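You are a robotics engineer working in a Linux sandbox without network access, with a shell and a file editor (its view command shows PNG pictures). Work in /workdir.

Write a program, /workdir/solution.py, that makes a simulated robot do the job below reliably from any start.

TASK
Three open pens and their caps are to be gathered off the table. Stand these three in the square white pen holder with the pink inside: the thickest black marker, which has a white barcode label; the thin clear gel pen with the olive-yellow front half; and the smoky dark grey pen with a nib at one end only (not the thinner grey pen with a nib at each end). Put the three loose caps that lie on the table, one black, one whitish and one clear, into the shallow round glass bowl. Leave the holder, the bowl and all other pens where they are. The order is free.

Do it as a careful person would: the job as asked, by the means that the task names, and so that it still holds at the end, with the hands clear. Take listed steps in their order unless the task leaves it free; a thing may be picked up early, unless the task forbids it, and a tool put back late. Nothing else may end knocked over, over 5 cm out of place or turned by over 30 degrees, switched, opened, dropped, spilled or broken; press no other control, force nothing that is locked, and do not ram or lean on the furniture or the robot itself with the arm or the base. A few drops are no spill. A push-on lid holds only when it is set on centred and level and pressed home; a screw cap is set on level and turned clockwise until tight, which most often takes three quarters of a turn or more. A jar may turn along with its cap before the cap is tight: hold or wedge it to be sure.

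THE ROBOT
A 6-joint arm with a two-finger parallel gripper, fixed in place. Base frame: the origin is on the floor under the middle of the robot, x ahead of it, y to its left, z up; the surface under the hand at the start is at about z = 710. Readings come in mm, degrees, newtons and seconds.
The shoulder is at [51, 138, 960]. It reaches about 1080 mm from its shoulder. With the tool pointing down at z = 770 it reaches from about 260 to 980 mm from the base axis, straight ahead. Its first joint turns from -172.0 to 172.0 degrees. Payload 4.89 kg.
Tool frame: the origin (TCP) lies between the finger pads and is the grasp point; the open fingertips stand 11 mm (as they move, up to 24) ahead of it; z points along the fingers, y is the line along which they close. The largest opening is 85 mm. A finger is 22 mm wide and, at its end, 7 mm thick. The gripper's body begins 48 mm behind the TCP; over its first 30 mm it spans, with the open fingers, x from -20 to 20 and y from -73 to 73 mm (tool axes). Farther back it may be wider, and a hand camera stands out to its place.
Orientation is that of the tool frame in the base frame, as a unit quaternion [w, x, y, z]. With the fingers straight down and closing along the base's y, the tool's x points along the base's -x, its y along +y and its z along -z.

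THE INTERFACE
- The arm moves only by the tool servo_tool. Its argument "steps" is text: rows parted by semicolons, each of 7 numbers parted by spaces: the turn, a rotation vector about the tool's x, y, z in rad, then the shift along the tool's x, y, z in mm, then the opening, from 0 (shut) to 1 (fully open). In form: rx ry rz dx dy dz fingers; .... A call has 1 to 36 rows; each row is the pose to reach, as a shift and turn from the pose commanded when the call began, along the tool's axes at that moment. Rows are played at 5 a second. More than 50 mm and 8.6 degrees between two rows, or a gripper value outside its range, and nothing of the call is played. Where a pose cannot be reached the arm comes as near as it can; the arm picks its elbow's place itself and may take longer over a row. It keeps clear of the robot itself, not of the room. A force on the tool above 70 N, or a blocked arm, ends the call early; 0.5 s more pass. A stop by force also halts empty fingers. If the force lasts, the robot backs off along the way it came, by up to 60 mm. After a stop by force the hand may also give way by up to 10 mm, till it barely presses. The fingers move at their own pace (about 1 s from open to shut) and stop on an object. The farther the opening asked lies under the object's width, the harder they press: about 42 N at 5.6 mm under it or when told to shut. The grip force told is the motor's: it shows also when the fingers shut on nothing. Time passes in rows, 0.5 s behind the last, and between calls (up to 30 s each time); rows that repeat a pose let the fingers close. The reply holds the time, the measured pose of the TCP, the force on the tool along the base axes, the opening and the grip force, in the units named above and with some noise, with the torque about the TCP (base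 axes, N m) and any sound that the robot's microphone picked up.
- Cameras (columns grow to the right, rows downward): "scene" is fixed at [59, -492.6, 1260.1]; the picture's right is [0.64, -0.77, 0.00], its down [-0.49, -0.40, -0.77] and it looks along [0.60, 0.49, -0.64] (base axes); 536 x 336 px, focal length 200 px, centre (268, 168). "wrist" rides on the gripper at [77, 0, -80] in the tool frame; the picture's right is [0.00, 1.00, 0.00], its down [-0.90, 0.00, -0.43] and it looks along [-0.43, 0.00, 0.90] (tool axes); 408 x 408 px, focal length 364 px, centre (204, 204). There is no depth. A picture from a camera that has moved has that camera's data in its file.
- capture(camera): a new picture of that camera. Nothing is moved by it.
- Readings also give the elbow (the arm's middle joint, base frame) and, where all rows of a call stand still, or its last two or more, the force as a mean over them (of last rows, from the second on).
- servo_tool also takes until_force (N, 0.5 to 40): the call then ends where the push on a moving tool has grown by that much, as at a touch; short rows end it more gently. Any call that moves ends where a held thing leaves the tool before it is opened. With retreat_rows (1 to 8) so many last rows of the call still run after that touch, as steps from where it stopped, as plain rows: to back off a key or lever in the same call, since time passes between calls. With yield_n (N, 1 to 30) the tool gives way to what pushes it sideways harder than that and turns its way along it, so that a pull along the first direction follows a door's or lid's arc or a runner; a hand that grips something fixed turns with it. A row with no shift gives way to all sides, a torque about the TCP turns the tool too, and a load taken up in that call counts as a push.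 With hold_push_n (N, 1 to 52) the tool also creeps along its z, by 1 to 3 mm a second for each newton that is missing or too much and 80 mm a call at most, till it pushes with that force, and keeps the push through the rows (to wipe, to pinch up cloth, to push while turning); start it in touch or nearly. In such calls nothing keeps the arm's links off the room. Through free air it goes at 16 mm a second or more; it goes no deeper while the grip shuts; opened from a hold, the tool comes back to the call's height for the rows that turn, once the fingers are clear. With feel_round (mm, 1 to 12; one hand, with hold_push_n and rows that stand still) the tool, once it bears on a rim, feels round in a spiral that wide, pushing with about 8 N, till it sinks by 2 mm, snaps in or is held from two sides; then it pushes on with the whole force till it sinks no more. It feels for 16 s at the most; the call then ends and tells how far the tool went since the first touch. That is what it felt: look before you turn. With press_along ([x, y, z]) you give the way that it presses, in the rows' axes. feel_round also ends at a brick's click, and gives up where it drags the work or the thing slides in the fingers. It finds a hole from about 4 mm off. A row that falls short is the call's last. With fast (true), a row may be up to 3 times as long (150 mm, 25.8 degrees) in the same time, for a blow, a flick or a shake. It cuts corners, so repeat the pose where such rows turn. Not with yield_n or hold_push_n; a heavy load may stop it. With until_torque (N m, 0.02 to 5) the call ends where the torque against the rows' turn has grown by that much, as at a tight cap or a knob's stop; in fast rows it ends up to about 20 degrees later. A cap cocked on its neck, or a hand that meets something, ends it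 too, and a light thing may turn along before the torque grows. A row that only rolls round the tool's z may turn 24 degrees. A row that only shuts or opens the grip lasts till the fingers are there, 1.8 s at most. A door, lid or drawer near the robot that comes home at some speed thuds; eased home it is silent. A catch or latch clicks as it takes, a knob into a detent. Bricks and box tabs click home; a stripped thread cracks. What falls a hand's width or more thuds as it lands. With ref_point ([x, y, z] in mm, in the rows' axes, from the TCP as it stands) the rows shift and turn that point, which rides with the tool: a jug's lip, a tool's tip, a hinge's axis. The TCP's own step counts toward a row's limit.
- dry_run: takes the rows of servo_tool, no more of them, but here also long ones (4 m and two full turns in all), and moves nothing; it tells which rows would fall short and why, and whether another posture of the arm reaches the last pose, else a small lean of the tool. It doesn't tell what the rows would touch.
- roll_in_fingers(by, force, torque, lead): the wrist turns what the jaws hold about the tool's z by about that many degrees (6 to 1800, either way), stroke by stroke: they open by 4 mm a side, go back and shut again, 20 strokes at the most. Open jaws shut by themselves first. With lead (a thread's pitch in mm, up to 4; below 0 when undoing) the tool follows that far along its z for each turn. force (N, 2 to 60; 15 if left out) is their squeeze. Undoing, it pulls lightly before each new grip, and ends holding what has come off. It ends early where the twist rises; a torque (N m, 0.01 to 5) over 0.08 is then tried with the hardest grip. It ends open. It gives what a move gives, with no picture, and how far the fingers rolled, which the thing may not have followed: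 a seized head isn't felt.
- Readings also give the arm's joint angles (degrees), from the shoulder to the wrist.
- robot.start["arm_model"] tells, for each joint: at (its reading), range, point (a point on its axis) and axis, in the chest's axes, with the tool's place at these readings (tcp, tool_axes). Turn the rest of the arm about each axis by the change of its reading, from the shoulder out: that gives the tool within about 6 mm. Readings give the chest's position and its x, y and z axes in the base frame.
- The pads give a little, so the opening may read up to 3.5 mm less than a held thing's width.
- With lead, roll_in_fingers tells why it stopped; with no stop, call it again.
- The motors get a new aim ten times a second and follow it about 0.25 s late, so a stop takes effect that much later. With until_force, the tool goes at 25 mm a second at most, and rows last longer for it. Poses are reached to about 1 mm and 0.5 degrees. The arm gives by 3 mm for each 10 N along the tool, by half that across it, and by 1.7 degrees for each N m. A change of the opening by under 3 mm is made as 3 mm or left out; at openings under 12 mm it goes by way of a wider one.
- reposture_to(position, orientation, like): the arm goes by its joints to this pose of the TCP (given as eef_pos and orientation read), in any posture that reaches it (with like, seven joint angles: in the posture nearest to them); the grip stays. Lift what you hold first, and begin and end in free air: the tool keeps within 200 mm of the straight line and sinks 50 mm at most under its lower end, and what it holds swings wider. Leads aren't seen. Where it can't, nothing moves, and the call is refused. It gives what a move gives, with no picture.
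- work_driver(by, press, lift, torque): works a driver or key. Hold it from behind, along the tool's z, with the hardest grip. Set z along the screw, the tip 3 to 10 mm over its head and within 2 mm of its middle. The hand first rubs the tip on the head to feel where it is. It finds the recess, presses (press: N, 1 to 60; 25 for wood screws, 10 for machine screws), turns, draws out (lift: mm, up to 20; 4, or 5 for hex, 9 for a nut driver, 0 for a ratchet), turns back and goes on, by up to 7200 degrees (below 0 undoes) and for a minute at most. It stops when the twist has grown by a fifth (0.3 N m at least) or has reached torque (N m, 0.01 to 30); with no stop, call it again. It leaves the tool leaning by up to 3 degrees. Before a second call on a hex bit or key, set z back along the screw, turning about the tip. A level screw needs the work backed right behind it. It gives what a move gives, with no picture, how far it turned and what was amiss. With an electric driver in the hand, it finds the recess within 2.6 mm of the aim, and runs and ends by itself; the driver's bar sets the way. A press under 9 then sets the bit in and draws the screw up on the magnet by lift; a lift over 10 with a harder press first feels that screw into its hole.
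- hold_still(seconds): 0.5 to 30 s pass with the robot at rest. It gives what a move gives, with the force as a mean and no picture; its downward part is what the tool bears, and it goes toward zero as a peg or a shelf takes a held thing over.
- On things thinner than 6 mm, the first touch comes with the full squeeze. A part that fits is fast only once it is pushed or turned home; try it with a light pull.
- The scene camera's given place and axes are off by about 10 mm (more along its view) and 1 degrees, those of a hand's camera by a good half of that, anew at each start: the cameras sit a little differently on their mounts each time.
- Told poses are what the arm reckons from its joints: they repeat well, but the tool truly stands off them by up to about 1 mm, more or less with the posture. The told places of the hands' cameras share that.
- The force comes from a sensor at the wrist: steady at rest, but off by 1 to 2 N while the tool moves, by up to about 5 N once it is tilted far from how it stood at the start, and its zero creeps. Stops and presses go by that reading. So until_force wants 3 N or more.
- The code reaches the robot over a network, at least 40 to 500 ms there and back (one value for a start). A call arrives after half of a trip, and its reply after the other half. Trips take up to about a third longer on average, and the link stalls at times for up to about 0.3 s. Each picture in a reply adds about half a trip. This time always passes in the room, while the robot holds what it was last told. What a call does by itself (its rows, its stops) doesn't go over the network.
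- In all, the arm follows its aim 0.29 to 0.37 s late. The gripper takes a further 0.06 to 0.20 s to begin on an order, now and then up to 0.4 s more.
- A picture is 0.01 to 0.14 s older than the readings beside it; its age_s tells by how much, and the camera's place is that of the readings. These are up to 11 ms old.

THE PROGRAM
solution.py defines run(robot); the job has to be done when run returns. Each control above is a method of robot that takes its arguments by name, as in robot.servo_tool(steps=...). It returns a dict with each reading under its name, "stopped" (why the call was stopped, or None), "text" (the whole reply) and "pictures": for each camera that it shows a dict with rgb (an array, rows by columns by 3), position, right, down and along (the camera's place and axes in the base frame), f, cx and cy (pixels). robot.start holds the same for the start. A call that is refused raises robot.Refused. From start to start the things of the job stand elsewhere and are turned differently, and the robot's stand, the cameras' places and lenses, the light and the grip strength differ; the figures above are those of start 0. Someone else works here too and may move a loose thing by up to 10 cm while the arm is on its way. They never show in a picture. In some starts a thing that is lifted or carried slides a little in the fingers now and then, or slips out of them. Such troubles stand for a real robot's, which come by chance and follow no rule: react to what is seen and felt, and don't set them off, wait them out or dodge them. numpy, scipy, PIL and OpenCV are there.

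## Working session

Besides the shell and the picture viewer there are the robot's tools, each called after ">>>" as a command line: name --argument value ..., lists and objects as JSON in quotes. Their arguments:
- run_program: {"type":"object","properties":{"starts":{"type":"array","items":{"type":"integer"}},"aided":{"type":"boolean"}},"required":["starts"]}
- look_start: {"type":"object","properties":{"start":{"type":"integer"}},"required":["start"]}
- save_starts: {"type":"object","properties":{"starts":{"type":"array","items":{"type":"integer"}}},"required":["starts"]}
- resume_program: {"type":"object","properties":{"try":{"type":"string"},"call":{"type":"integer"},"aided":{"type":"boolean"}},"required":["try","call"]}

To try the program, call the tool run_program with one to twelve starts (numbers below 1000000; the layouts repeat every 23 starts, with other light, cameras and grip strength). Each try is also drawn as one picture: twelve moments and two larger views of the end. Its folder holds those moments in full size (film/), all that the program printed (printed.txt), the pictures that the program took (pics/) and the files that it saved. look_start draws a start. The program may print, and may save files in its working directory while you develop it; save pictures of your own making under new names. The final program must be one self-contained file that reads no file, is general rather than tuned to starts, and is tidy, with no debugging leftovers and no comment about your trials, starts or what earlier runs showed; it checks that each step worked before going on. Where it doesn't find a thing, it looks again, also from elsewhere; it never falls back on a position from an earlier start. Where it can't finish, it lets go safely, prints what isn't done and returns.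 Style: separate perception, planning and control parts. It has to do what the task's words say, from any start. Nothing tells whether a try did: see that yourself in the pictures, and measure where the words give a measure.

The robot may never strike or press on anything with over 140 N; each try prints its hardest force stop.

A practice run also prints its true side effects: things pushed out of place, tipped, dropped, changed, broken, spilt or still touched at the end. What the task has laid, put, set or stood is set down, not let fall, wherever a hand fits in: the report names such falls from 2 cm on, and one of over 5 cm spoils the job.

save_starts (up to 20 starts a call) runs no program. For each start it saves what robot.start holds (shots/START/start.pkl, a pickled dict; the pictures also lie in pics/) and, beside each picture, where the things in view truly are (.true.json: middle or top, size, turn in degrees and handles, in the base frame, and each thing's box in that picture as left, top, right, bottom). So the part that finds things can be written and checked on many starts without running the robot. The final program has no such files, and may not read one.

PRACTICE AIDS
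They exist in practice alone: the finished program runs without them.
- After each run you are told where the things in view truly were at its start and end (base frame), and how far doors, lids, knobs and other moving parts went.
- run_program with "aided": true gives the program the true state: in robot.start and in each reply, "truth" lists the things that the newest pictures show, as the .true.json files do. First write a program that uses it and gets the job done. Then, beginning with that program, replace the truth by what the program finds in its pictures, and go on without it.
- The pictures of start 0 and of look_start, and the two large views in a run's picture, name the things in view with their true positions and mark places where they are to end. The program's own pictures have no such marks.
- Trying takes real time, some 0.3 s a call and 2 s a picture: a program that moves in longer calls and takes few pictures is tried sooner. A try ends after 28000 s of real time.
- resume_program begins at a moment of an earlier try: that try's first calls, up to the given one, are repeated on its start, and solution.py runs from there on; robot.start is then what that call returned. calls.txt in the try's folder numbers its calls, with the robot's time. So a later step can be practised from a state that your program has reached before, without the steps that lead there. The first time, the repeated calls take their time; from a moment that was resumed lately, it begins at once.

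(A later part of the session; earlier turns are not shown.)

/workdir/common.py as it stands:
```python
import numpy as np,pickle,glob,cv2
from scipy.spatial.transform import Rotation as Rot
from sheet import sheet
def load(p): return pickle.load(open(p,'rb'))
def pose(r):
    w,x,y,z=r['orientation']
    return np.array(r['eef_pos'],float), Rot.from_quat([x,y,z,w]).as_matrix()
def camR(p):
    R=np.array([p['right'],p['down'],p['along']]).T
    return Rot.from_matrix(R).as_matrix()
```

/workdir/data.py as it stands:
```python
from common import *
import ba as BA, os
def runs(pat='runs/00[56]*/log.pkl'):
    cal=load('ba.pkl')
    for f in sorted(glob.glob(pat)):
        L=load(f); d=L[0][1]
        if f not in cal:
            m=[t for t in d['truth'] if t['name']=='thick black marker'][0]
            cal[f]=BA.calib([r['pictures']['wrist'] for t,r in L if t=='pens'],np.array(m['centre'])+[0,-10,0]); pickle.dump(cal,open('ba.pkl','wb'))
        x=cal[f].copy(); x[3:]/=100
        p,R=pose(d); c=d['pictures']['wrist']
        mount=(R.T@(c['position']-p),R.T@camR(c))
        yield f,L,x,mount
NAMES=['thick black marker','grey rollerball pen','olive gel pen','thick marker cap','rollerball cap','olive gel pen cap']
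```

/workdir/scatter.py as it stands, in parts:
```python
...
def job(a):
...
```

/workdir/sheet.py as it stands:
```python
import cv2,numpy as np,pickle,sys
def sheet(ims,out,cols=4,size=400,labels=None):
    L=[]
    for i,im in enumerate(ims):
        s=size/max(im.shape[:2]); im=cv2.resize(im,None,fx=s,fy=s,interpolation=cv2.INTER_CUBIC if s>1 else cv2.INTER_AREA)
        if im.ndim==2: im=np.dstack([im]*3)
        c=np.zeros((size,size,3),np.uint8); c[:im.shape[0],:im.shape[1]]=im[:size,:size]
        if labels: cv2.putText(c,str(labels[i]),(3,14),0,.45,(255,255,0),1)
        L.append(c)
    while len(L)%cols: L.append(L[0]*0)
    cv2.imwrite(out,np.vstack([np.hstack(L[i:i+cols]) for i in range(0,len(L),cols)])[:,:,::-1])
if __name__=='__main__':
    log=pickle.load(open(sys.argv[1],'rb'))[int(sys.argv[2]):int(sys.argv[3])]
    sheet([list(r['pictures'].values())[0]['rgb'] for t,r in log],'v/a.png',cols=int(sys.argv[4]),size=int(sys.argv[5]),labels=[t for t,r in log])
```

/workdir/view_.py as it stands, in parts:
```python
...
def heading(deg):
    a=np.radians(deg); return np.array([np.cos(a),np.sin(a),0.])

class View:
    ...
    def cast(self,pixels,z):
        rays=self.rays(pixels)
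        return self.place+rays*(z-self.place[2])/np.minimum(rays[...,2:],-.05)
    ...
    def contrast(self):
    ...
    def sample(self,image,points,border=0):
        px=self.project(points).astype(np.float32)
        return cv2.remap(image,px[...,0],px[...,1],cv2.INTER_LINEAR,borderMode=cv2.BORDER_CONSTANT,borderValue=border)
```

View /workdir/v/a.png

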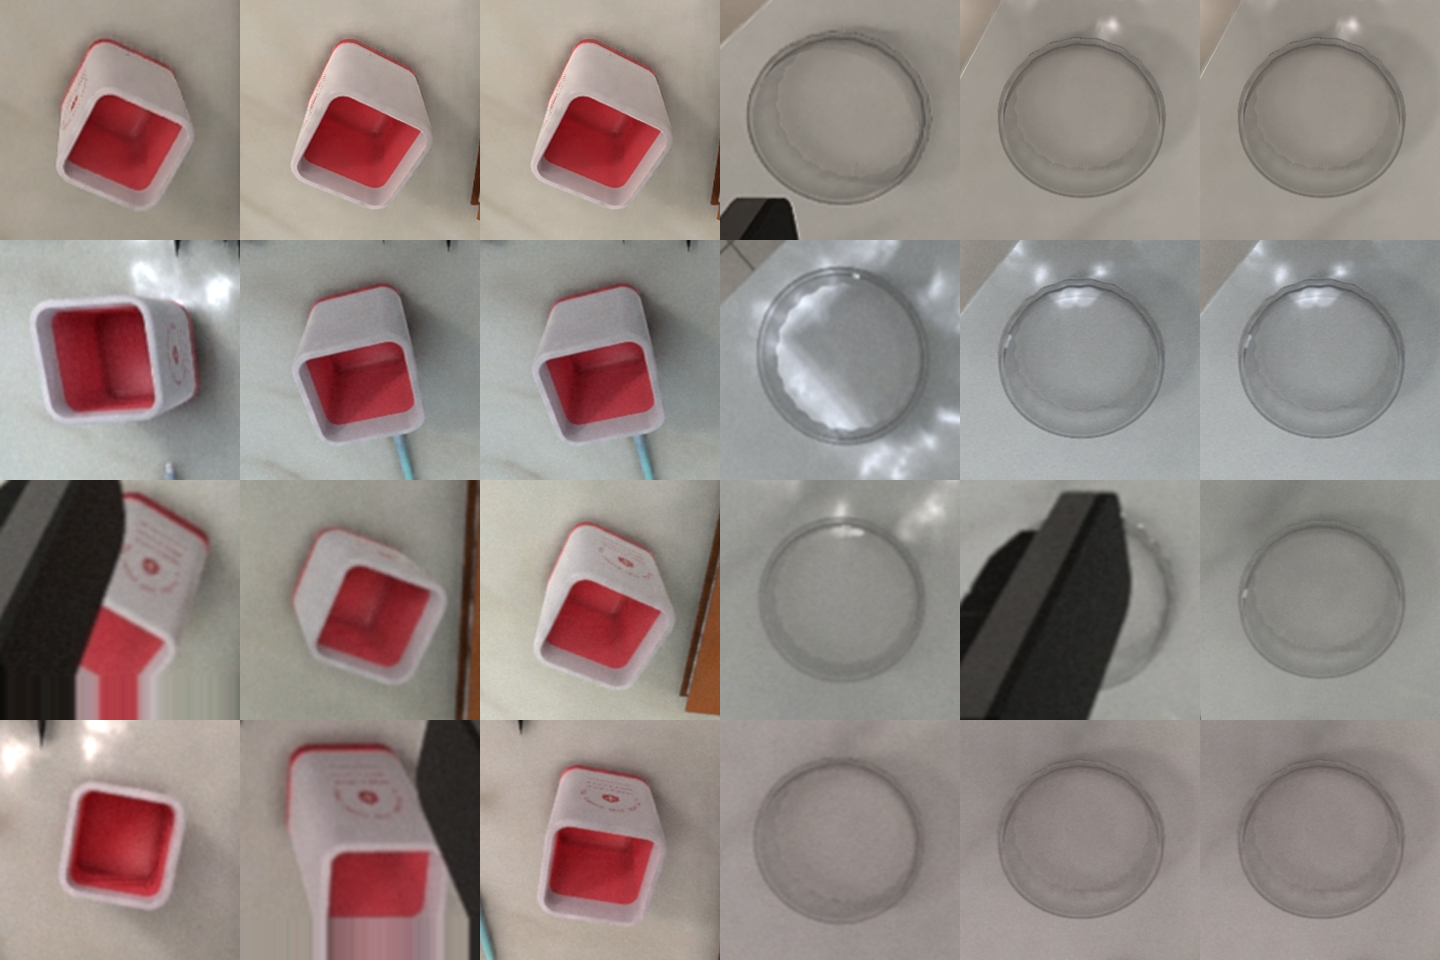

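```bash
cd /workdir && cat > hb2.py <<'EOF'
from data import *
from percep import *
from scipy.optimize import least_squares
np.set_printoptions(linewidth=200,precision=2,suppress=True)
def sdf(p,x,y,a,h,r):
    d=p[:,:2]-(x,y); q=np.abs(np.c_[d@heading(a)[:2],d@heading(a+90)[:2]])-(h-r)
    return np.linalg.norm(np.maximum(q,0),axis=1)+np.minimum(q.max(1),0)-r
H=[];prof=[]
for f,L,x,mount in runs():
    T={t['name']:t for _,r in L for t in r['truth']}
    for g,r in L:
        if g not in('survey','holder','bowl'): continue
        v=View(r['pictures']['wrist'],x,mount,85)
        t=T['pen holder']; c=np.array(t['centre'],float); c[2]=812
        P=c+np.array([[heading(a)*50 for a in range(0,360,30)]])
        if v.sample(v.open,P).min()>0:
            px=np.argwhere(np.ones((408,408)))[:,::-1]; top=v.cast(px,812); k=np.linalg.norm(top-c,axis=1)<50
            rgb=v.rgb.astype('f4')/np.median(v.rgb.reshape(-1,3),0); C=v.contrast.reshape(-1,3)[k]; pink=C[:,2]/np.maximum(C[:,0],.2)
            if g=='holder': print('pink',np.percentile(pink,[10,50,70,80,95]),np.percentile(C[pink>.5],[10,50,90],axis=0).T.ravel())
            H.append((v,px[k],np.clip((pink-.2)/.4,0,1),t,g))
        c=np.array(T['frosted glass bowl']['centre'],float); c[2]=751
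        A=np.array([heading(a) for a in range(0,360,3)]); rr=np.arange(45,72,1.)
        P=c+A[:,None]*rr[:,None]
        if v.sample(v.open,P).min()>0: prof.append((g,np.median(v.sample(v.contrast,P)[...,0],0)))
for g in('bowl','survey'): print(g,dict(zip(rr.astype(int).tolist(),np.median([p for k,p in prof if k==g],0).round(2).astype(float).round(2).tolist())))
for v,px,pink,t,g in H:
    def res(p):
        d=np.maximum(sdf(v.cast(px,812),*p[:3],p[3],p[5]),sdf(v.cast(px,812-p[4]),*p[:3],p[3]+p[6],p[5]))
        return np.r_[1/(1+np.exp(np.clip(d/.5,-30,30)))-pink,p[6]*100]
    s=least_squares(res,[*t['centre'][:2],t['yaw'],33,20,8,0]); 
    if g=='holder': print(g,s.x-[*t['centre'][:2],t['yaw'],0,0,0,0])
    else: print(g,s.x-[*t['centre'][:2],t['yaw'],0,0,0,0]) if np.random.rand()<.3 else 0
EOF
python3 hb2.py
```

```text
pink [-0.01  0.07  1.2   1.41  1.65] [0.33 0.43 0.6  0.22 0.26 0.3  0.52 0.61 0.7 ]
pink [-0.03  0.05  1.19  1.39  1.7 ] [0.32 0.43 0.63 0.21 0.26 0.3  0.5  0.6  0.72]
pink [-0.01  0.07  1.12  1.29  1.6 ] [0.31 0.46 0.64 0.2  0.24 0.3  0.48 0.58 0.72]
pink [-0.02  0.06  1.12  1.29  1.54] [0.35 0.46 0.64 0.21 0.25 0.3  0.5  0.6  0.7 ]
pink [-0.02  0.06  1.12  1.25  1.46] [0.37 0.47 0.6  0.21 0.26 0.29 0.51 0.61 0.68]
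pink [-0.02  0.08  1.29  1.51  1.94] [0.28 0.42 0.6  0.2  0.26 0.32 0.5  0.63 0.77]
pink [-0.01  0.07  1.16  1.34  1.62] [0.33 0.47 0.62 0.22 0.27 0.3  0.52 0.64 0.71]
pink [-0.02  0.06  1.12  1.31  1.61] [0.3  0.43 0.63 0.19 0.24 0.29 0.46 0.57 0.7 ]
bowl {45: 0.99, 46: 0.99, 47: 0.97, 48: 0.96, 49: 0.95, 50: 0.94, 51: 0.93, 52: 0.93, 53: 0.94, 54: 0.93, 55: 0.88, 56: 0.88, 57: 0.92, 58: 0.96, 59: 1.01, 60: 1.02, 61: 1.02, 62: 1.01, 63: 1.01, 64: 1.01, 65: 1.01, 66: 1.01, 67: 1.01, 68: 1.01, 69: 1.0, 70: 1.01, 71: 1.01}
survey {45: 0.98, 46: 0.98, 47: 0.96, 48: 0.95, 49: 0.93, 50: 0.92, 51: 0.92, 52: 0.92, 53: 0.91, 54: 0.91, 55: 0.89, 56: 0.9, 57: 0.89, 58: 0.89, 59: 0.94, 60: 0.99, 61: 1.01, 62: 1.01, 63: 1.01, 64: 1.01, 65: 1.01, 66: 1.01, 67: 1.01, 68: 1.01, 69: 1.01, 70: 1.01, 71: 1.01}
holder [-1.67  0.93 -0.53 32.05 17.84  9.61  0.  ]
survey [-2.3  -0.   -0.43 32.05 17.03  9.62  0.  ]
holder [-1.64  0.47 -0.39 31.74 16.53  9.54  0.  ]
holder [-1.52  1.37 -0.21 31.66 16.92  9.4  -0.  ]
holder [-1.41  0.17 -0.34 31.34 15.56  9.32  0.  ]
survey [-0.53 -0.18 -0.18 31.41 15.46  9.44  0.  ]
holder [-1.16  0.37 -0.18 31.34 16.36  9.39  0.  ]
holder [-0.42 -0.31  0.45 32.48 18.19  9.76 -0.  ]
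survey [ 6.65  0.87  0.13 37.59 80.74 11.74 -0.  ]
holder [-1.46  0.03  0.31 31.79 17.08  9.8   0.  ]
holder [-0.61 -0.26  0.23 32.02 17.73  9.76  0.  ]
survey [-1.55  1.42  0.47 32.57 19.71 10.17  0.  ]
survey [ -9.43   1.81   0.79  30.03 -12.82   9.22  -0.  ]
```

```bash
cd /workdir && grep -v " None " runs/004_start0/printed.txt | cut -c1-260 | head -12; python3 - <<'EOF'
from common import *
d=load('shots/3/start.pkl'); print(d.keys()); print({k:(v if k!='rgb' else v.shape) for k,v in d['pictures']['wrist'].items()}); print(d['text'][:600])
O=[]
for s in range(40):
    d=load(f'shots/{s}/start.pkl'); O.append(np.r_[d['eef_pos'],d['orientation'],d['pictures']['wrist']['f'],d['pictures']['wrist']['rgb'].shape[:2],d['chest position']])
O=np.array(O); print(O.min(0).round(2),O.max(0).round(2)); print(d['arm_model'])
EOF
```

```text
move [534.  -33.3 707. ] [-182.  -25.    0.] err [ 0.2 -0.   3.5] 0.4 stopped in row 13: the force on the tool changed by as much as was asked; the commanded pose now lies on the row's line, as far along as the tool got t 32.3 gap 14.0 0.0 [1.3, 0.8, 1.0] [-25
{'name': 'grey rollerball pen', 'centre': [584.0, -35.0, 844.0], 'size': [10.0, 10.0, 116.0], 'yaw': -93.0, 'tilt': 90, 'foot_top_z': [838.0, 849.0]}
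{'name': 'grey rollerball pen', 'centre': [809.0, -108.0, 898.0], 'size': [10.0, 10.0, 116.0], 'yaw': 96.0, 'tilt': 174, 'foot_top_z': [840.0, 956.0]}
move [ 863.6 -107.2  707. ] [ 6. 59. -4.] err [ 0.3  0.4 12.4] 0.33 stopped in row 13: the force on the tool changed by as much as was asked; the commanded pose now lies on the row's line, as far along as the tool got t 58.3 gap 10.5 41.7 [2.2, -0.2, 1.8] [-24
{'name': 'grey rollerball pen', 'centre': [868.0, -102.0, 776.0], 'size': [10.0, 10.0, 116.0], 'yaw': 96.0, 'tilt': 174, 'foot_top_z': [718.0, 834.0]}
{'name': 'grey rollerball pen', 'centre': [873.0, -95.0, 772.0], 'size': [10.0, 10.0, 116.0], 'yaw': 97.0, 'tilt': 168, 'foot_top_z': [714.0, 830.0]}
{'name': 'grey rollerball pen', 'centre': [873.0, -95.0, 772.0], 'size': [10.0, 10.0, 116.0], 'yaw': 97.0, 'tilt': 168, 'foot_top_z': [714.0, 830.0]} {'name': 'pen holder', 'centre': [857.0, -117.0, 761.0], 'size': [76.0, 76.0, 102.0], 'yaw': 9.0, 'tilt': 0, '
move [524.1 -66.9 707. ] [-184.  -25.    0.] err [-0.4  0.3 10. ] 0.7 stopped in row 10: the force on the tool changed by as much as was asked; the commanded pose now lies on the row's line, as far along as the tool got t 81.8 gap 11.5 0.1 [1.6, 0.7, 1.5] [-30
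{'name': 'olive gel pen', 'centre': [583.0, -71.0, 714.0], 'size': [8.0, 8.0, 134.0], 'yaw': -94.0, 'tilt': 90, 'foot_top_z': [710.0, 718.0]}
{'name': 'olive gel pen', 'centre': [583.0, -71.0, 714.0], 'size': [8.0, 8.0, 134.0], 'yaw': -94.0, 'tilt': 90, 'foot_top_z': [710.0, 718.0]}
{'name': 'olive gel pen', 'centre': [583.0, -71.0, 714.0], 'size': [8.0, 8.0, 134.0], 'yaw': -94.0, 'tilt': 90, 'foot_top_z': [710.0, 718.0]}
{'name': 'olive gel pen', 'centre': [583.0, -71.0, 714.0], 'size': [8.0, 8.0, 134.0], 'yaw': -94.0, 'tilt': 90, 'foot_top_z': [710.0, 718.0]}
dict_keys(['stopped', 'text', 'time_s', 'eef_pos', 'orientation', 'ft_force', 'wrist_torque', 'finger_gap', 'gripper_force', 'joint angles', 'elbow', 'chest position', 'chest axes', 'pictures', 'arm_model'])
{'position': array([ 488. ,  -11.2, 1179.6]), 'right': array([-5.e-04,  1.e+00, -7.e-04]), 'down': array([9.022e-01, 7.000e-04, 4.314e-01]), 'along': array([ 4.314e-01, -3.000e-04, -9.022e-01]), 'f': 364.0, 'cx': 204.0, 'cy': 204.0, 'age_s': 0.049, 'rgb': (408, 408, 3)}
time_s: 0.0
eef_pos: [560.4, -11.6, 1109.3]
orientation: [0.0, 0.0, 1.0, 0.0]
ft_force: [0.0, 0.0, 0.0]
wrist_torque: [0.0, 0.0, 0.0]
finger_gap: 85.3
gripper_force: 0.1
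joint angles: [-16.8, -1.1, 0.0, 96.0, 95.0, 90.0, -16.8]
elbow: [53.9, 9.0, 1384.9]
chest position: [0.1, -0.0, 960.0]
chest axes: [[1.0, 0.0, 0.0], [0.0, 1.0, 0.0], [0.0, 0.0, 1.0]]
[ 1.798e+02 -5.378e+02  1.023e+03 -0.000e+00 -0.000e+00  1.000e+00
 -0.000e+00  3.640e+02  4.080e+02  4.080e+02 -3.000e-01 -3.000e-01
  9.599e+02] [6.4100e+02 2.4780e+02 1.1264e+03 0.0000e+00 0.0000e+00 1.0000e+00
 0.0000e+00 3.6400e+02 4.0800e+02 4.0800e+02 2.0000e-01 2.0000e-01
 9.6010e+02]
{'at': [-65.71, -0.17, 0.0, 106.36, 106.14, 89.98, -65.7], 'range': [[-170.0, 170.0], [-95.0, 112.0], [0.0, 0.0], [2.0, 164.0], [-66.0, 273.0], [-170.0, 170.0], [-175.0, 175.0]], 'point': [[60.0, 0.0, 0.0], [185.8, 56.8, 0.0], [185.8, 56.8, 0.0], [65.9, 4.0, 425.0], [220.7, -339.1, 315.7], [336.5, -286.8, 315.7], [377.6, -377.9, 215.7]], 'axis': [[0.0, 0.0, 1.0], [0.9114, 0.4114, 0.0], [0.0, 0.0, 0.0], [0.9114, 0.4114, 0.0], [-0.9114, -0.4114, 0.0], [-0.4114, 0.9114, 0.0007], [0.0, 0.0008, -1.0]], 'slides': [False, False, False, False, False, False, False], 'tcp': [377.6, -377.8, 73.6], 'tool_axes': [[-1.0, 0.0, 0.0], [0.0, 1.0, 0.0008], [0.0, 0.0008, -1.0]]}
```

```bash
mkdir -p /workdir/src && cd /workdir/src && cat > 1_head.py <<'EOF'
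"""Stands three open pens in the pen holder and lays three loose caps in the glass bowl.

Lengths are in mm and angles in degrees, in the base frame unless told otherwise.
The parts: what the things look like, perception, planning, control, and the job.
"""
from dataclasses import dataclass, replace
from functools import cached_property, lru_cache

import cv2
import numpy as np
from scipy.optimize import least_squares
from scipy.spatial.transform import Rotation

TABLE = 710.0
OPEN = 85.0
UP = np.array([0.0, 0.0, 1.0])


class Trouble(Exception):
    """A step did not work."""


class Slipped(Trouble):
    """The held thing has left the fingers."""


def heading(angle):
    """The level unit vector at this angle from the base's x."""
    return np.array([np.cos(np.radians(angle)), np.sin(np.radians(angle)), 0.0])


def bearing(vector):
    return np.degrees(np.arctan2(vector[1], vector[0]))


def wrap(angle, period=360):
    return (angle + period / 2) % period - period / 2


def at_height(point, height):
    """The point so high over the table at this place."""
    return np.array([point[0], point[1], TABLE + height])


def apart(a, b):
    """The level distance between two points."""
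    return float(np.hypot(a[0] - b[0], a[1] - b[1]))


# ======================================================================================
# The things
# ======================================================================================

@dataclass(frozen=True)
class Stick:
    """A pen or a cap. Its axis runs to the nib, or to the cap's mouth.

    Each look (one for each way it may have rolled) is a list of bands, painted in order:
    from, to (along the axis), right, left (across it), brightness against the bare table,
    the tolerance of that, and yellowness. The first band is the one that is sought first.
    """
    name: str
    length: float
    width: float
    sure: float         # the score at which a close look is believed
    grip_at: float      # where along the axis it is taken
    looks: tuple
    opaque: bool = False


_MARKER = ((26.5, 35, -8, 8, .2, .12, 0), (-61, -52, -8, 8, .24, .14, -.01),
           (-52.5, 26.5, -8, 8, .18, .12, 0), (35, 45, -6, 6, .17, .1, 0),
           (45, 53, -4, 4, .2, .12, 0), (53, 60, -1.5, 1.5, .25, .15, 0))
_LABEL = ((-52.5, 26.5, -6.5, 6.5, 1.15, .3, -.02), (-45, -23, -4, 4, .65, .2, -.02),
          (-15, -9, -3, 3, .6, .3, -.01), (14, 25, -6.5, 0, 1.2, .3, .18))
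_LABEL_ASIDE = ((-52.5, 26.5, -2, 7.5, 1, .3, -.02), (-52.5, 26.5, -7.5, 2, 1, .3, -.02),
                (-52.5, 26.5, 4, 8, .8, .3, -.02), (-52.5, 26.5, -8, -4, .8, .3, -.02))
_GREY_PEN = ((23, 47, -4.7, 4.7, .6, .12, -.07), (-41, 23, -5, 5, .39, .1, -.04),
             (-58, -41, -5, 5, .55, .1, -.07), (47, 51, -3.5, 3.5, .45, .12, -.04),
             (51, 56, -1.5, 1.5, .3, .12, 0))
_GEL_PEN = ((-4, 61, -2, 2, .65, .12, .32), (61, 65, -1, 1, .7, .12, .15),
            (-59, -4, -3.5, 3.5, .7, .15, .012), (-59, -4, -1.5, 1.5, .97, .15, .015),
            (-67, -59, -4, 4, .95, .15, .04))
_BLACK_CAP = ((-12, 20, -7.5, 7.5, .2, .1, 0), (-20, -12, -6, 6, .22, .12, 0))
_WHITISH_CAP = ((-21, -13, -4.7, 4.7, .97, .1, -.07), (-27, -21, -5, 5, 1.07, .1, -.04),
                (-13, 27, -6.5, 6.5, .79, .1, -.01), (-5, 26, -5, 5, .9, .1, -.015),
                (-13, -5, -4.5, 4.5, .76, .12, -.015))
_CLEAR_CAP = ((-15, 21, -4.3, 4.3, .8, .1, .045), (-22, -17, -4.3, 4.3, .45, .12, .02),
              (-17, -15, -4.3, 4.3, .62, .15, .04))
_CLIPS = ((-18, 11, -6.5, -4.5, .35, .15, 0), (-18, 11, 4.5, 6.5, .35, .15, 0),
          (-18, 11, -1.5, 1.5, .25, .15, 0))

MARKER = Stick('black marker', 122, 16, .27, -57,
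               (_MARKER + _LABEL, _MARKER, *(_MARKER + (part,) for part in _LABEL_ASIDE)), True)
GREY_PEN = Stick('smoky grey pen', 116, 10, .24, -54, (_GREY_PEN,))
GEL_PEN = Stick('olive gel pen', 134, 8, .55, -59, (_GEL_PEN,))
BLACK_CAP = Stick('black cap', 38, 16, .38, 0, (_BLACK_CAP,), True)
WHITISH_CAP = Stick('whitish cap', 54, 13, .3, -6, (_WHITISH_CAP,))
CLEAR_CAP = Stick('clear cap', 44, 10, .52, 0, tuple(_CLEAR_CAP + (clip,) for clip in _CLIPS))
PENS = (MARKER, GREY_PEN, GEL_PEN)
CAPS = (BLACK_CAP, WHITISH_CAP, CLEAR_CAP)

HOLDER_RIM, HOLDER_LINING, HOLDER_FLOOR = 100, 83, 4    # heights over the table
HOLDER_HALF, HOLDER_CORNER = 31.8, 9.5                  # of its opening
BOWL_RIM, BOWL_FLOOR, BOWL_RADIUS = 41, 7, 58.5


EOF
cat > 2_perception.py <<'EOF'
# ======================================================================================
# Perception
# ======================================================================================

def camera_axes(picture):
    axes = np.column_stack([picture[key] for key in ('right', 'down', 'along')])
    return Rotation.from_matrix(axes).as_matrix()


def tool_pose(reading):
    w, x, y, z = reading['orientation']
    return np.array(reading['eef_pos'], float), Rotation.from_quat([x, y, z, w]).as_matrix()


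@dataclass(frozen=True)
class Camera:
    """The hand's camera: its told mount in the tool frame, and what it is off by."""
    place: np.ndarray
    axes: np.ndarray
    error: np.ndarray   # a shift and a turn (rad) in its own axes

    @classmethod
    def as_told(cls, reading):
        tcp, tool = tool_pose(reading)
        picture = reading['pictures']['wrist']
        return cls(tool.T @ (picture['position'] - tcp), tool.T @ camera_axes(picture), np.zeros(6))


@dataclass(frozen=True)
class Sighting:
    centre: np.ndarray
    angle: float
    score: float


class View:
    """A picture of the hand's camera, with its geometry."""

    def __init__(self, picture, camera, gap=OPEN):
        told = camera_axes(picture)
        self.picture, self.camera, self.gap = picture, camera, gap
        self.rgb, self.focal = picture['rgb'], picture['f']
        self.middle = np.array([picture['cx'], picture['cy']]) - .5
        self.place = picture['position'] + told @ camera.error[:3]
        self.axes = told @ Rotation.from_rotvec(camera.error[3:]).as_matrix()
        self.tool = told @ camera.axes.T
        self.tcp = picture['position'] - self.tool @ camera.place

    def project(self, points):
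        local = (points - self.place) @ self.axes
        return self.focal * local[..., :2] / np.maximum(local[..., 2:], 1) + self.middle

    def rays(self, pixels):
        slopes = (pixels - self.middle) / self.focal
        return np.concatenate([slopes, np.ones_like(slopes[..., :1])], -1) @ self.axes.T

    def cast(self, pixels, height):
        """Where the pixels' rays meet the level plane so high over the table."""
        rays = self.rays(pixels)
        return self.place + rays * (TABLE + height - self.place[2]) / np.minimum(rays[..., 2:], -.05)

    def sample(self, image, points):
        """The image's values at a grid of points; zero outside it."""
        return cv2.remap(image, np.float32(self.project(points)), None, cv2.INTER_LINEAR)

    @cached_property
    def footprint(self):
        """The middle and the half width of the table area in view."""
        middle = self.cast(self.middle - (0, 15), 0)
        return middle, .72 * np.linalg.norm(middle - self.place)

    @cached_property
    def unhidden(self):
        """1 where no finger is in the way."""
        mask = np.ones(self.rgb.shape[:2], np.uint8)
        margin = 2 if self.camera.error.any() else 12
        inner = self.gap / 2
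        tip = np.sqrt(57.5 ** 2 - (inner - 5.5) ** 2) - 33
        for side in (-1, 1):
            for half, thick, front, back in ((11, 14, tip, tip - 45), (18, 45, tip - 32, -50)):
                box = [(x * (half + margin), side * y, z) for x in (-1, 1)
                       for y in (inner - margin, inner + thick + margin) for z in (front + margin, back)]
                corners = self.project(self.tcp + np.array(box) @ self.tool.T)
                cv2.fillConvexPoly(mask, cv2.convexHull(np.int32(corners.round())), 0)
        return mask

    @cached_property
    def contrast(self):
        """Brightness and yellowness of each pixel against the bare table around it."""
        rgb = np.float32(self.rgb)
        small = cv2.resize(rgb, None, fx=.25, fy=.25, interpolation=cv2.INTER_AREA)
        pitch = 4 * np.linalg.norm(self.cast(self.middle, 0) - self.place) / self.focal
        seen = cv2.resize(self.unhidden, small.shape[1::-1], interpolation=cv2.INTER_NEAREST) > 0
        light = small.mean(2)
        usual = np.median(small[seen & (light >= np.percentile(light[seen], 40))], 0) + 1
        ratio = small / usual
        bare = seen & (ratio.mean(2) > .62) & (np.ptp(ratio, axis=2) < .12 * ratio.mean(2))
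        weight = np.float32(np.dstack([bare] * 3))
        filling = (blurred(small * weight, 20 / pitch) + 1e-3 * usual) / (blurred(weight, 20 / pitch) + 1e-3)
        table = cv2.medianBlur(np.uint8(np.where(weight > 0, small, filling)), 2 * round(22 / pitch) + 1)
        table = cv2.resize(blurred(np.float32(table), 1.5), rgb.shape[1::-1])
        red, green, blue = np.moveaxis(rgb / np.maximum(table, 8), 2, 0)
        return np.dstack([(red + green + blue) / 3, (red + green) / 2 - blue])


def blurred(image, sigma):
    return cv2.GaussianBlur(image, (0, 0), sigma)


def level_grid(centre, reach, pitch, height):
    steps = np.arange(-reach, reach, pitch)
    x, y = np.meshgrid(centre[0] + steps, centre[1] + steps, indexing='ij')
    return np.dstack([x, y, np.full_like(x, TABLE + height)])


def with_detail(colour, pitch):
    """Brightness, yellowness, and brightness without its soft shadows."""
    light = np.minimum(colour[..., 0], 1.3)
    return np.dstack([light, colour[..., 1], light - blurred(light, 3 / pitch)])


def climb(scores, start, steps, rounds=14):
    """Pattern search for the best score; `scores` rates many poses at once."""
    moves = np.array(np.meshgrid(*[(0, -1, 1)] * len(start))).reshape(len(start), -1).T
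    best, steps = np.array(start, float), np.array(steps, float)
    for _ in range(rounds):
        values = scores(best + moves * steps)
        winner = np.argmax(values)
        best = best + moves[winner] * steps
        if winner == 0:
            steps /= 2
    return best, float(values[winner])


def distinct(sightings, distance):
    """The sightings, best first, without those that lie near a better one."""
    kept = []
    for sighting in sorted(sightings, key=lambda s: -s.score):
        if all(apart(sighting.centre, other.centre) > distance for other in kept):
            kept.append(sighting)
    return kept


class Chart:
    """A view's contrast, drawn as a map of a level plane."""

    def __init__(self, view, centre, reach, height, pitch, blur):
        self.pitch = float(pitch)
        self.points = level_grid(centre, reach, pitch, height)
        self.origin = np.float32(self.points[0, 0])
        self.eye = np.float32(view.place - (0, 0, TABLE + height))
        self.seen = view.sample(view.unhidden, self.points) > 0
        colour = view.sample(view.contrast, self.points)
        colour[~self.seen] = (1, 0)
        self.image = with_detail(blurred(colour, blur / pitch), pitch)

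    def at(self, x, y):
        rows, columns = (x - self.origin[0]) / self.pitch, (y - self.origin[1]) / self.pitch
        return cv2.remap(self.image, np.float32(columns), np.float32(rows), cv2.INTER_LINEAR,
                         borderValue=(1, 0, 0))


class Template:
    """One look of a stick with a margin of table, as sample points grouped into cells."""
    PITCH = .5
    CHANNELS = np.float32([1.5, 1])     # weights of yellowness and detail in the pattern

    def __init__(self, stick, look, blur, stride):
        end, side = stick.length / 2, stick.width / 2
        along, across = np.meshgrid(np.arange(-end - 16, end + 16.1, self.PITCH),
                                    np.arange(-side - 12, side + 12.1, self.PITCH), indexing='ij')
        band = np.full(along.shape, -1)
        for index, (back, front, right, left, *_) in enumerate(look):
            band[(along >= back) & (along <= front) & (across > right - .1) & (across < left + .1)] = index
        body = np.float32(band >= 0)
        paint = np.float32([row[4:] for row in look] + [(1, .2, 0)])[band]
        paint[..., 0] -= (1 - body) * (.8 if stick.opaque else .5) * blurred(body, 5 / self.PITCH)
        paint = blurred(paint, blur / self.PITCH)
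        radius = body.sum(1, keepdims=True) * self.PITCH / 2

        chosen = np.zeros(along.shape, bool)
        skips = [int(step / self.PITCH) for step in stride]
        chosen[tuple(slice((n - 1) % skip // 2, None, skip) for n, skip in zip(along.shape, skips))] = True
        chosen &= (np.abs(across) <= side + 4) & (np.abs(along) <= end + 10)
        self.along, self.across = np.float32(along[chosen]), np.float32(across[chosen])
        self.rise = np.float32(np.sqrt(np.maximum(radius ** 2 - across ** 2, 0))[chosen] * stick.opaque)
        self.colour = with_detail(paint[..., ::2], self.PITCH)[chosen]
        self.pattern = (self.colour[:, 1:] * self.CHANNELS).ravel()
        self.pattern /= np.linalg.norm(self.pattern)
        self._group(band[chosen], paint[chosen, 1], end, stride[0] * stride[1])

    def _group(self, band, slack, end, point_area):
        """Cuts the bands into cells. Flanks count little, as neighbours and shadows lie there."""
        flank, beyond = -1, -2
        keys = np.column_stack([band, np.round(self.along / 18), np.sign(self.across) * (np.abs(self.across) > 3)])
        keys[self.along > end + 4] = (beyond, 1, 0)
        keys[self.along < -end - 4] = (beyond, -1, 0)
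        keys, cell, sizes = np.unique(keys, axis=0, return_inverse=True, return_counts=True)
        self.cells = np.float32((cell.reshape(-1, 1) == np.arange(len(keys))) / sizes)
        self.expected = self.colour[:, :2].T @ self.cells
        slack = slack @ self.cells
        self.tolerance = np.array([slack, .12 * slack + .25 * np.abs(self.expected[1])])
        kind = np.select([keys[:, 0] == flank, keys[:, 0] == beyond], [.15, 1.5], 1)
        self.weight = np.float32(kind * np.minimum(sizes * point_area / 60, 1))

    def read(self, chart, poses):
        """The chart's values at the sample points, for each pose (x, y, angle)."""
        x, y, angle = np.float32(poses).T[:, :, None]
        cos, sin = np.cos(np.radians(angle)), np.sin(np.radians(angle))
        lean = self.rise / chart.eye[2]
        return chart.at(x + cos * self.along - sin * self.across + lean * (x - chart.eye[0]),
                        y + sin * self.along + cos * self.across + lean * (y - chart.eye[1]))

    def misfits(self, chart, poses):
        """A cheap measure, for weeding out most poses."""
        parts = []
        for some in np.array_split(poses, 1 + len(poses) // 8000):
            off = np.abs(self.read(chart, some) - self.colour)
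            parts.append((np.minimum(off[..., 0], .3) + 2 * off[..., 1]).sum(1))
        return np.concatenate(parts)

    def scores(self, chart, poses):
        """The pattern's correlation, cut down for each cell that has the wrong colour."""
        seen = self.read(chart, poses)
        pattern = (seen[..., 1:] * self.CHANNELS).reshape(len(seen), -1)
        correlation = pattern @ self.pattern / np.sqrt((pattern ** 2).sum(1) + 1e-4 * len(self.along))
        means = np.stack([seen[..., channel] @ self.cells for channel in (0, 1)], 1)
        excess = np.maximum(np.abs(means - self.expected) / self.tolerance - .7, 0)
        penalty = np.minimum((excess ** 2).sum(1), 3) @ self.weight
        return correlation * np.exp(-penalty / np.sqrt(self.weight.sum()) / 2)


template = lru_cache(None)(Template)


def trial_poses(chart, stick):
    """Poses that put the stick's first band on a spot of about that colour, at all angles."""
    back, front, _, _, light, slack, yellow = stick.looks[0][0]
    scale = np.array([1.5 * slack, .03 + .4 * abs(yellow)])
    off = np.linalg.norm((chart.image[::2, ::2, :2] - (light, yellow)) / scale, axis=2).ravel()
    table_off = np.linalg.norm((1 - light, yellow) / scale)
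    best = np.argsort(off)[:2000]
    spots = chart.points[::2, ::2].reshape(-1, 3)[best[off[best] < min(1.8, .8 * table_off)]]
    angles = np.arange(0, 360, 4 if stick in PENS else 10)
    poses = spots[:, None] - (back + front) / 2 * np.array([heading(angle) for angle in angles])
    poses[..., 2] = angles
    return poses.reshape(-1, 3)


def find_sticks(view, stick, area=None, floor=0):
    """Likely places of a lying stick, best first, in the area (middle, half width) or the whole view."""
    centre, reach = area or view.footprint
    height = floor + stick.width / 2
    pixel = round(np.linalg.norm(view.place - at_height(centre, height)) / view.focal, 1)
    rough = Chart(view, centre, reach, height, 1.25, 1.5)
    poses = trial_poses(rough, stick)
    if not len(poses):
        return []
    starts = []
    for look in stick.looks:
        sparse = template(stick, look, np.hypot(1.5, pixel), (stick.length / 9 + 1.5, stick.width / 2 + 2))
        kept = poses[np.argsort(sparse.misfits(rough, poses))[:2500]]
        values = template(stick, look, np.hypot(1.5, pixel), (3, 2)).scores(rough, kept)
        for _ in range(5):
            best = kept[np.argmax(values)]
            starts.append((values.max(), best, look))
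            values[(np.hypot(*(kept - best).T[:2]) < 8) & (np.abs(wrap(kept[:, 2] - best[2])) < 25)] = -1

    fine = Chart(view, centre, reach, height, max(.6, .8 * pixel), .6)
    found = []
    for _, start, look in sorted(starts, key=lambda s: -s[0])[:5 + len(stick.looks)]:
        dense = template(stick, look, np.hypot(.6, pixel), (1.5, .5 if pixel < .8 else 1))
        (x, y, angle), score = climb(lambda p: dense.scores(fine, p), start, (1, 1, 240 / stick.length))
        middle = at_height((x, y), height)
        outline = (middle + np.linspace(-1, 1, 9)[:, None, None] * (stick.length / 2 + 3) * heading(angle)
                   + np.array([[-1], [1]]) * (stick.width / 2 + 2) * heading(angle + 90))
        found.append(Sighting(middle, angle, score * view.sample(view.unhidden, outline).mean() ** 2))
    return distinct(found, 12)


def pink_mask(view):
    red, green, blue = np.moveaxis(blurred(np.float32(view.rgb), .7), 2, 0)
    return (red > 1.7 * green + 6) & (blue > .8 * green) & (view.unhidden > 0)


def lining_in_sight(view, pixels, poses):
    """For each holder pose (x, y, angle): how surely each pixel shows the lining, from 0 to 1."""
    x, y, angle = np.asarray(poses).T[:, :, None]
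    cos, sin = np.cos(np.radians(angle)), np.sin(np.radians(angle))
    outside = -np.inf
    for height in (HOLDER_RIM, HOLDER_LINING):
        points = view.cast(pixels, height)
        dx, dy = points[:, 0] - x, points[:, 1] - y
        a, b = np.abs([cos * dx + sin * dy, cos * dy - sin * dx]) - (HOLDER_HALF - HOLDER_CORNER)
        outside = np.maximum(outside, np.hypot(np.maximum(a, 0), np.maximum(b, 0)) - HOLDER_CORNER)
    return np.clip(.5 - outside / 1.5, 0, 1)


def pixels_near_holder(view, centre):
    columns, rows = np.meshgrid(*[np.arange(0, n, 2) for n in view.rgb.shape[1::-1]])
    pixels = np.column_stack([columns.ravel(), rows.ravel()])
    return pixels[np.linalg.norm(view.cast(pixels, HOLDER_RIM) - centre, axis=1) < 65]


def find_holders(view):
    """Fits the holder's opening round each large pink patch; pens may hide a part of it."""
    pink = pink_mask(view)
    joined = cv2.morphologyEx(np.uint8(pink), cv2.MORPH_CLOSE, np.ones((9, 9)))
    _, _, stats, middles = cv2.connectedComponentsWithStats(joined)
    found = []
    for area, middle in zip(stats[1:, cv2.CC_STAT_AREA], middles[1:]):
        centre = view.cast(middle, HOLDER_RIM - 8)
        if area * (np.linalg.norm(centre - view.place) / view.focal) ** 2 < 300:
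            continue
        pixels = pixels_near_holder(view, at_height(centre, HOLDER_RIM))
        is_pink = pink[pixels[:, 1], pixels[:, 0]]
        if not is_pink.any():
            continue

        def scores(poses):
            lining = lining_in_sight(view, pixels, poses)
            return lining @ is_pink / (is_pink.sum() + .3 * lining @ ~is_pink)

        fits = [climb(scores, (*centre[:2], angle), (5, 5, 10), 18) for angle in (0, 30, 60)]
        pose, score = max(fits, key=lambda fit: fit[1])
        found.append(Sighting(at_height(pose, HOLDER_RIM), pose[2], score))
    return distinct(found, 50)


def lining_cover(view, holder):
    """The share of pink where the holder's lining should be seen; pens in it lessen that."""
    pixels = pixels_near_holder(view, holder.centre)
    lining = lining_in_sight(view, pixels, [(*holder.centre[:2], holder.angle)])[0]
    return float(lining @ pink_mask(view)[pixels[:, 1], pixels[:, 0]] / (lining.sum() + 1))


def find_bowls(view):
    """Seeks the glass rim: a circle of the bowl's size that is darker just inside than outside."""
    chart = Chart(view, *view.footprint, BOWL_RIM, 1.5, 1.2)
    light = chart.image[..., 0]
    slope = np.array(np.gradient(light, chart.pitch))
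    slope = slope / (np.hypot(*slope) + .008) * cv2.erode(np.uint8(chart.seen), np.ones((7, 7)))
    half = int(BOWL_RADIUS / chart.pitch) + 4
    offsets = np.mgrid[-half:half + 1, -half:half + 1] * chart.pitch
    radius = np.hypot(*offsets) + 1e-6
    ring = np.exp(-((radius - BOWL_RADIUS) / 1.5) ** 2)
    votes = sum(cv2.filter2D(part, -1, ring * offset / radius / ring.sum(), borderType=cv2.BORDER_CONSTANT)
                for part, offset in zip(slope, offsets))
    votes[np.abs(cv2.blur(light, (half, half)) - 1) > .25] = 0
    peaks = np.argwhere((votes > .2) & (votes == cv2.dilate(votes, np.ones((15, 15)))))
    return distinct([Sighting(chart.points[i, j], 0, votes[i, j]) for i, j in peaks], 50)


def peak_of(surface):
    """The row and column of a surface's peak, to a fraction of a step, or None if it is at the edge."""
    i, j = np.unravel_index(surface.argmax(), surface.shape)
    if not (0 < i < surface.shape[0] - 1 and 0 < j < surface.shape[1] - 1):
        return None
    lines = np.array([surface[i - 1:i + 2, j], surface[i, j - 1:j + 2]])
    return (i, j) + .5 * (lines[:, 2] - lines[:, 0]) / (2 * lines[:, 1] - lines[:, 0] - lines[:, 2] + 1e-9)


def match_marks(views, centre, search):
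    """Dark corners near the centre that three or more views show: rows of mark, view, column, row."""
    pitch, half = .5, 12
    grid = level_grid(centre, 110, pitch, 8)
    maps = [blurred(np.float32(view.sample(view.rgb, grid)).mean(2), 1) for view in views]
    usable = [cv2.erode(view.sample(view.unhidden, grid), np.ones((27, 27)), borderValue=0) for view in views]
    wide = half + int(search / pitch)
    rows, marks = [], 0
    for source, mask in zip(maps, usable):
        corners = cv2.goodFeaturesToTrack(source, 40, .05, 12, mask=mask, blockSize=7)
        for j, i in [] if corners is None else np.int32(corners[:, 0]):
            patch = source[i - half:i + half + 1, j - half:j + half + 1]
            if patch.min() > .6 * np.median(source):
                continue
            top, left = max(0, i - wide), max(0, j - wide)
            track = []
            for index, view in enumerate(views):
                fit = cv2.matchTemplate(maps[index][top:i + wide + 1, left:j + wide + 1], patch, cv2.TM_CCOEFF_NORMED)
                peak = peak_of(fit) if fit.max() > .88 else None
                if peak is not None:
                    spot = peak + (top + half, left + half)
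                    if usable[index][tuple(np.int32(spot))]:
                        track.append((marks, index, *view.project(grid[0, 0] + (*(spot * pitch), 0))))
            if len(track) >= 3:
                rows += track
                marks += 1
    return np.array(rows)


def calibrate(views, centre):
    """The camera corrected so that marks seen from several sides agree, or None if they do not."""
    camera = views[0].camera

    def seen_with(error):
        return [View(view.picture, replace(camera, error=error)) for view in views]

    def misses(error):
        """By how many pixels each ray misses the point where its mark's rays meet."""
        trial = seen_with(error)
        eyes = np.array([view.place for view in trial])[shot]
        rays = np.array([view.rays(tracks[:, 2:]) for view in trial])[shot, np.arange(len(shot))]
        across = np.eye(3) - rays[:, :, None] * rays[:, None] / (rays ** 2).sum(1)[:, None, None]
        normal, target = np.zeros((mark[-1] + 1, 3, 3)), np.zeros((mark[-1] + 1, 3, 1))
        np.add.at(normal, mark, across)
        np.add.at(target, mark, across @ eyes[..., None])
        sight = np.linalg.solve(normal, target)[mark] - eyes[..., None]
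        return (across @ sight)[..., 0] / np.linalg.norm(sight, axis=1) * views[0].focal

    likely = np.repeat([20, .03], 3)
    error = camera.error
    for search, noise in ((30, 1), (5, .5)):
        tracks = match_marks(seen_with(error), centre, search)
        if len(tracks) < 30:
            return None
        mark, shot = np.int32(tracks[:, :2]).T
        error = least_squares(lambda e: np.r_[misses(e).ravel(), e / likely], error,
                              x_scale=likely, loss='cauchy', f_scale=noise).x
    return replace(camera, error=error) if np.median(np.linalg.norm(misses(error), axis=1)) < .8 else None


EOF
cd /workdir && cat src/1_head.py src/2_perception.py > P.py && cat > evalhb.py <<'EOF'
from data import *
import P,time
np.set_printoptions(linewidth=200,precision=2,suppress=True)
HT,HF,BT,BF=[],[],[],[]
for f,L,x,mount in runs():
    T={t['name']:t for _,r in L for t in r['truth']}
    cam=P.Camera.as_told(L[0][1]); t0=time.time()
    m=[t for t in L[0][1]['truth'] if t['name']=='thick black marker'][0]
    c2=P.calibrate([P.View(r['pictures']['wrist'],cam) for t,r in L if t=='pens'][:4],np.array(m['centre'])+[0,-10,0])
    print(f[5:-8],(c2.error-x)*[1,1,1,100,100,100],round(time.time()-t0,1))
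    for g,r in L:
        if 'wrist' not in r['pictures'] or g=='closed': continue
        v=P.View(r['pictures']['wrist'],c2)
        for name,fn,z,TT,FF in (('pen holder',P.find_holders,812,HT,HF),('frosted glass bowl',P.find_bowls,751,BT,BF)):
            t=T[name]; c=np.r_[t['centre'][:2],z]
            vis=v.sample(v.unhidden,c+np.array([[P.heading(a)*(45 if z>800 else 62) for a in range(0,360,20)]])).mean()
            F=fn(v); tr=[s for s in F if P.apart(s.centre,c)<25]; FF+=[s.score for s in F if P.apart(s.centre,c)>50]
            if vis==1: TT.append([g in('holder','bowl'),*((tr[0].score,*(tr[0].centre-c)[:2],P.wrap(tr[0].angle-t['yaw'],90) if z>800 else 0) if tr else (0,0,0,0))])
for TT,FF in((HT,HF),(BT,BF)):
    TT=np.array(TT)
    for k in (0,1):
        a=TT[TT[:,0]==k]; print(k,len(a),np.sort(a[:,1])[:6],np.median(a[:,1:],0),np.abs(a[:,2:]).max(0))
    print('false',np.sort(FF)[::-1][:8])
EOF
export OMP_NUM_THREADS=1 OPENBLAS_NUM_THREADS=1; time python3 evalhb.py
```

```text
005_start1 [-2.45 -0.76 -2.56 -0.35  1.15 -3.68] 1.2
005_start11 [-0.23  0.56  0.93  0.3   0.11 -0.8 ] 1.2
005_start14 [-1.6  -0.84 -4.84 -0.44  0.74 -1.9 ] 0.9
005_start16 [-0.79  0.26  1.83  0.21  0.33 -0.91] 1.1
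005_start2 [ 0.25  0.65  1.35  0.27 -0.1  -0.57] 1.2
005_start5 [-0.03  0.49 -1.7   0.22  0.   -0.44] 1.3
005_start8 [ 0.    0.43 -0.83  0.19 -0.02 -0.4 ] 1.2
005_start9 [-0.17  0.61  3.57  0.35  0.14 -0.82] 1.2
006_start12 [-0.01  0.18 -1.03  0.09 -0.01  0.08] 1.2
006_start17 [ 0.18  0.   -0.26 -0.01 -0.1   0.53] 1.1
006_start22 [ 0.15  0.18 -0.77  0.08 -0.09  0.06] 1.1
006_start3 [ 0.3  -0.07 -0.38 -0.03 -0.14  0.21] 1.1
006_start6 [ 0.14 -0.17 -1.26 -0.09 -0.07  0.25] 1.2
0 15 [0.97 0.97 0.98 0.98 0.98 0.98] [ 0.98 -0.29  1.23  0.69] [ 4.19 11.37  2.64]
1 8 [0.95 0.96 0.96 0.96 0.98 0.98] [ 0.97 -0.08  0.27  0.55] [0.81 1.52 1.99]
false [0.57 0.56 0.55 0.51 0.46 0.42 0.41 0.4 ]
0 14 [0.34 0.4  0.5  0.5  0.56 0.58] [0.64 0.5  3.55 0.  ] [3.78 6.18 0.  ]
1 8 [0.36 0.4  0.45 0.54 0.63 0.64] [ 0.58 -0.92  2.66  0.  ] [1.63 3.35 0.  ]
false [0.48 0.47 0.46 0.46 0.45 0.45 0.42 0.4 ]
real	0m37.476s
user	0m33.795s
sys	0m2.899s
```

```bash
cd /workdir && cat > showbowl.py <<'EOF'
from data import *
import P
TT,FF=[],[]
for f,L,x,mount in runs():
    T={t['name']:t for _,r in L for t in r['truth']}
    cam=P.Camera(*mount,x)
    for g,r in L:
        if 'wrist' not in r['pictures'] or g=='closed': continue
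        v=P.View(r['pictures']['wrist'],cam); c=np.r_[T['frosted glass bowl']['centre'][:2],751]
        for s in P.find_bowls(v):
            im=P.Chart(v,s.centre,85,41,.75,.3).image[...,0]; im=np.clip((im-.6)*400,0,255).astype('u1'); im=np.dstack([im]*3)
            for a in range(0,360,15): cv2.circle(im,tuple(np.int32(np.round(113.3+78*P.heading(a)[:2]))),1,(255,0,0),-1)
            (TT if P.apart(s.centre,c)<25 else FF).append((s.score,im))
TT.sort(key=lambda x:x[0]); FF.sort(key=lambda x:-x[0])
A=TT[::max(1,len(TT)//12)][:12]+FF[:6]
sheet([a[1] for a in A],'v/a.png',6,227,['%.2f'%a[0] for a in A])
EOF
python3 showbowl.py
```

```text
(no output)
```

View /workdir/v/a.png

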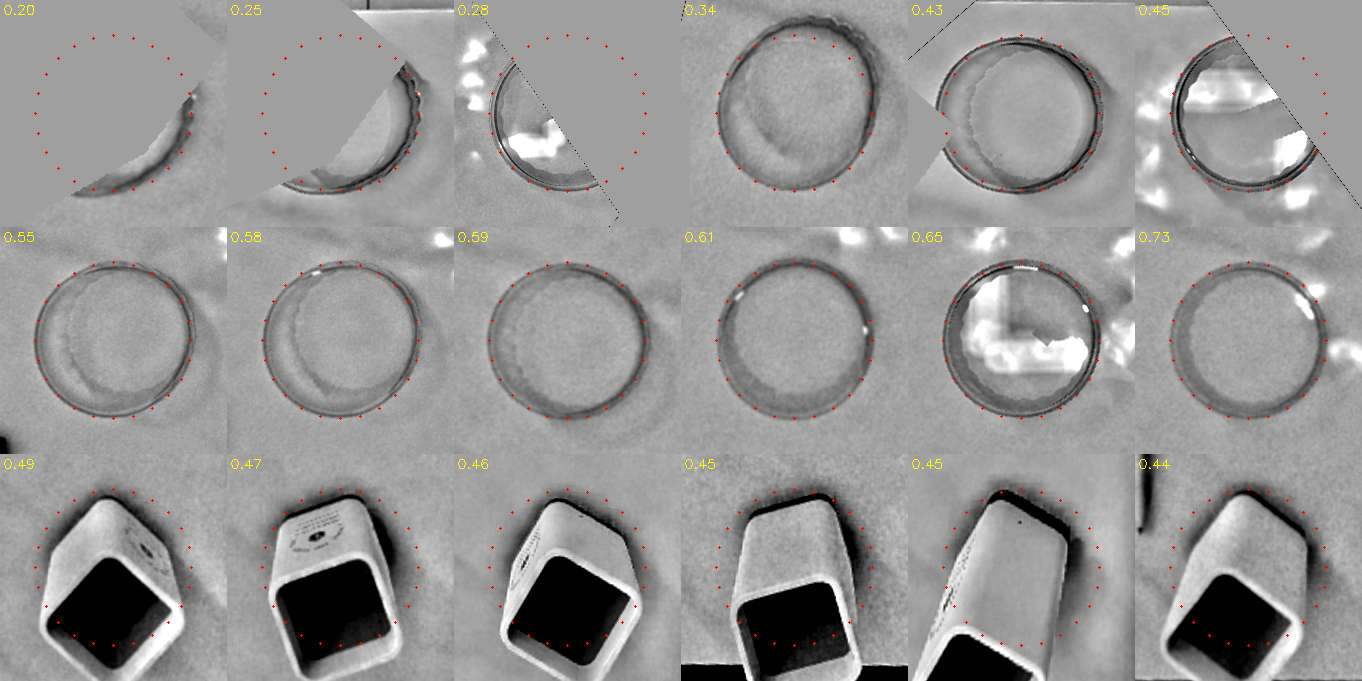

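```bash
cd /workdir && python3 - <<'EOF'
s=open('src/2_perception.py').read()
s=s.replace("""    light = chart.image[..., 0]
    slope = np.array(np.gradient(light, chart.pitch))
    slope = slope / (np.hypot(*slope) + .008)""","""    light, yellow, detail = cv2.split(chart.image)
    slope = np.array(np.gradient(detail, chart.pitch))
    slope = slope / (np.hypot(*slope) + .004)""")
s=s.replace("votes[np.abs(cv2.blur(light, (half, half)) - 1) > .25] = 0","votes[(cv2.blur(light, (half, half)) < .75) | (cv2.blur(np.abs(yellow), (half, half)) > .04)] = 0")
s=s.replace("likely = np.repeat([20, .03], 3)","likely = np.repeat([8, .008], 3)")
s=s.replace("(votes > .2)","(votes > .15)")
open('src/2_perception.py','w').write(s)
EOF
cat src/1_head.py src/2_perception.py > P.py; export OMP_NUM_THREADS=1 OPENBLAS_NUM_THREADS=1; python3 evalhb.py | tail -6
```

```text
0 15 [0.97 0.97 0.98 0.98 0.98 0.98] [ 0.99 -0.18  1.17  0.44] [ 4.03 11.5   2.66]
1 8 [0.95 0.96 0.96 0.96 0.97 0.98] [ 0.97 -0.09  0.24  0.4 ] [0.82 1.49 2.01]
false [0.58 0.56 0.54 0.51 0.46 0.42 0.4  0.4 ]
0 14 [0.34 0.39 0.43 0.43 0.45 0.45] [0.52 0.25 2.35 0.  ] [3.88 4.81 0.  ]
1 8 [0.32 0.35 0.37 0.42 0.54 0.57] [ 0.48 -0.53  2.22  0.  ] [1.62 3.4  0.  ]
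false [0.27 0.27 0.26 0.26 0.26 0.25 0.25 0.25]
```

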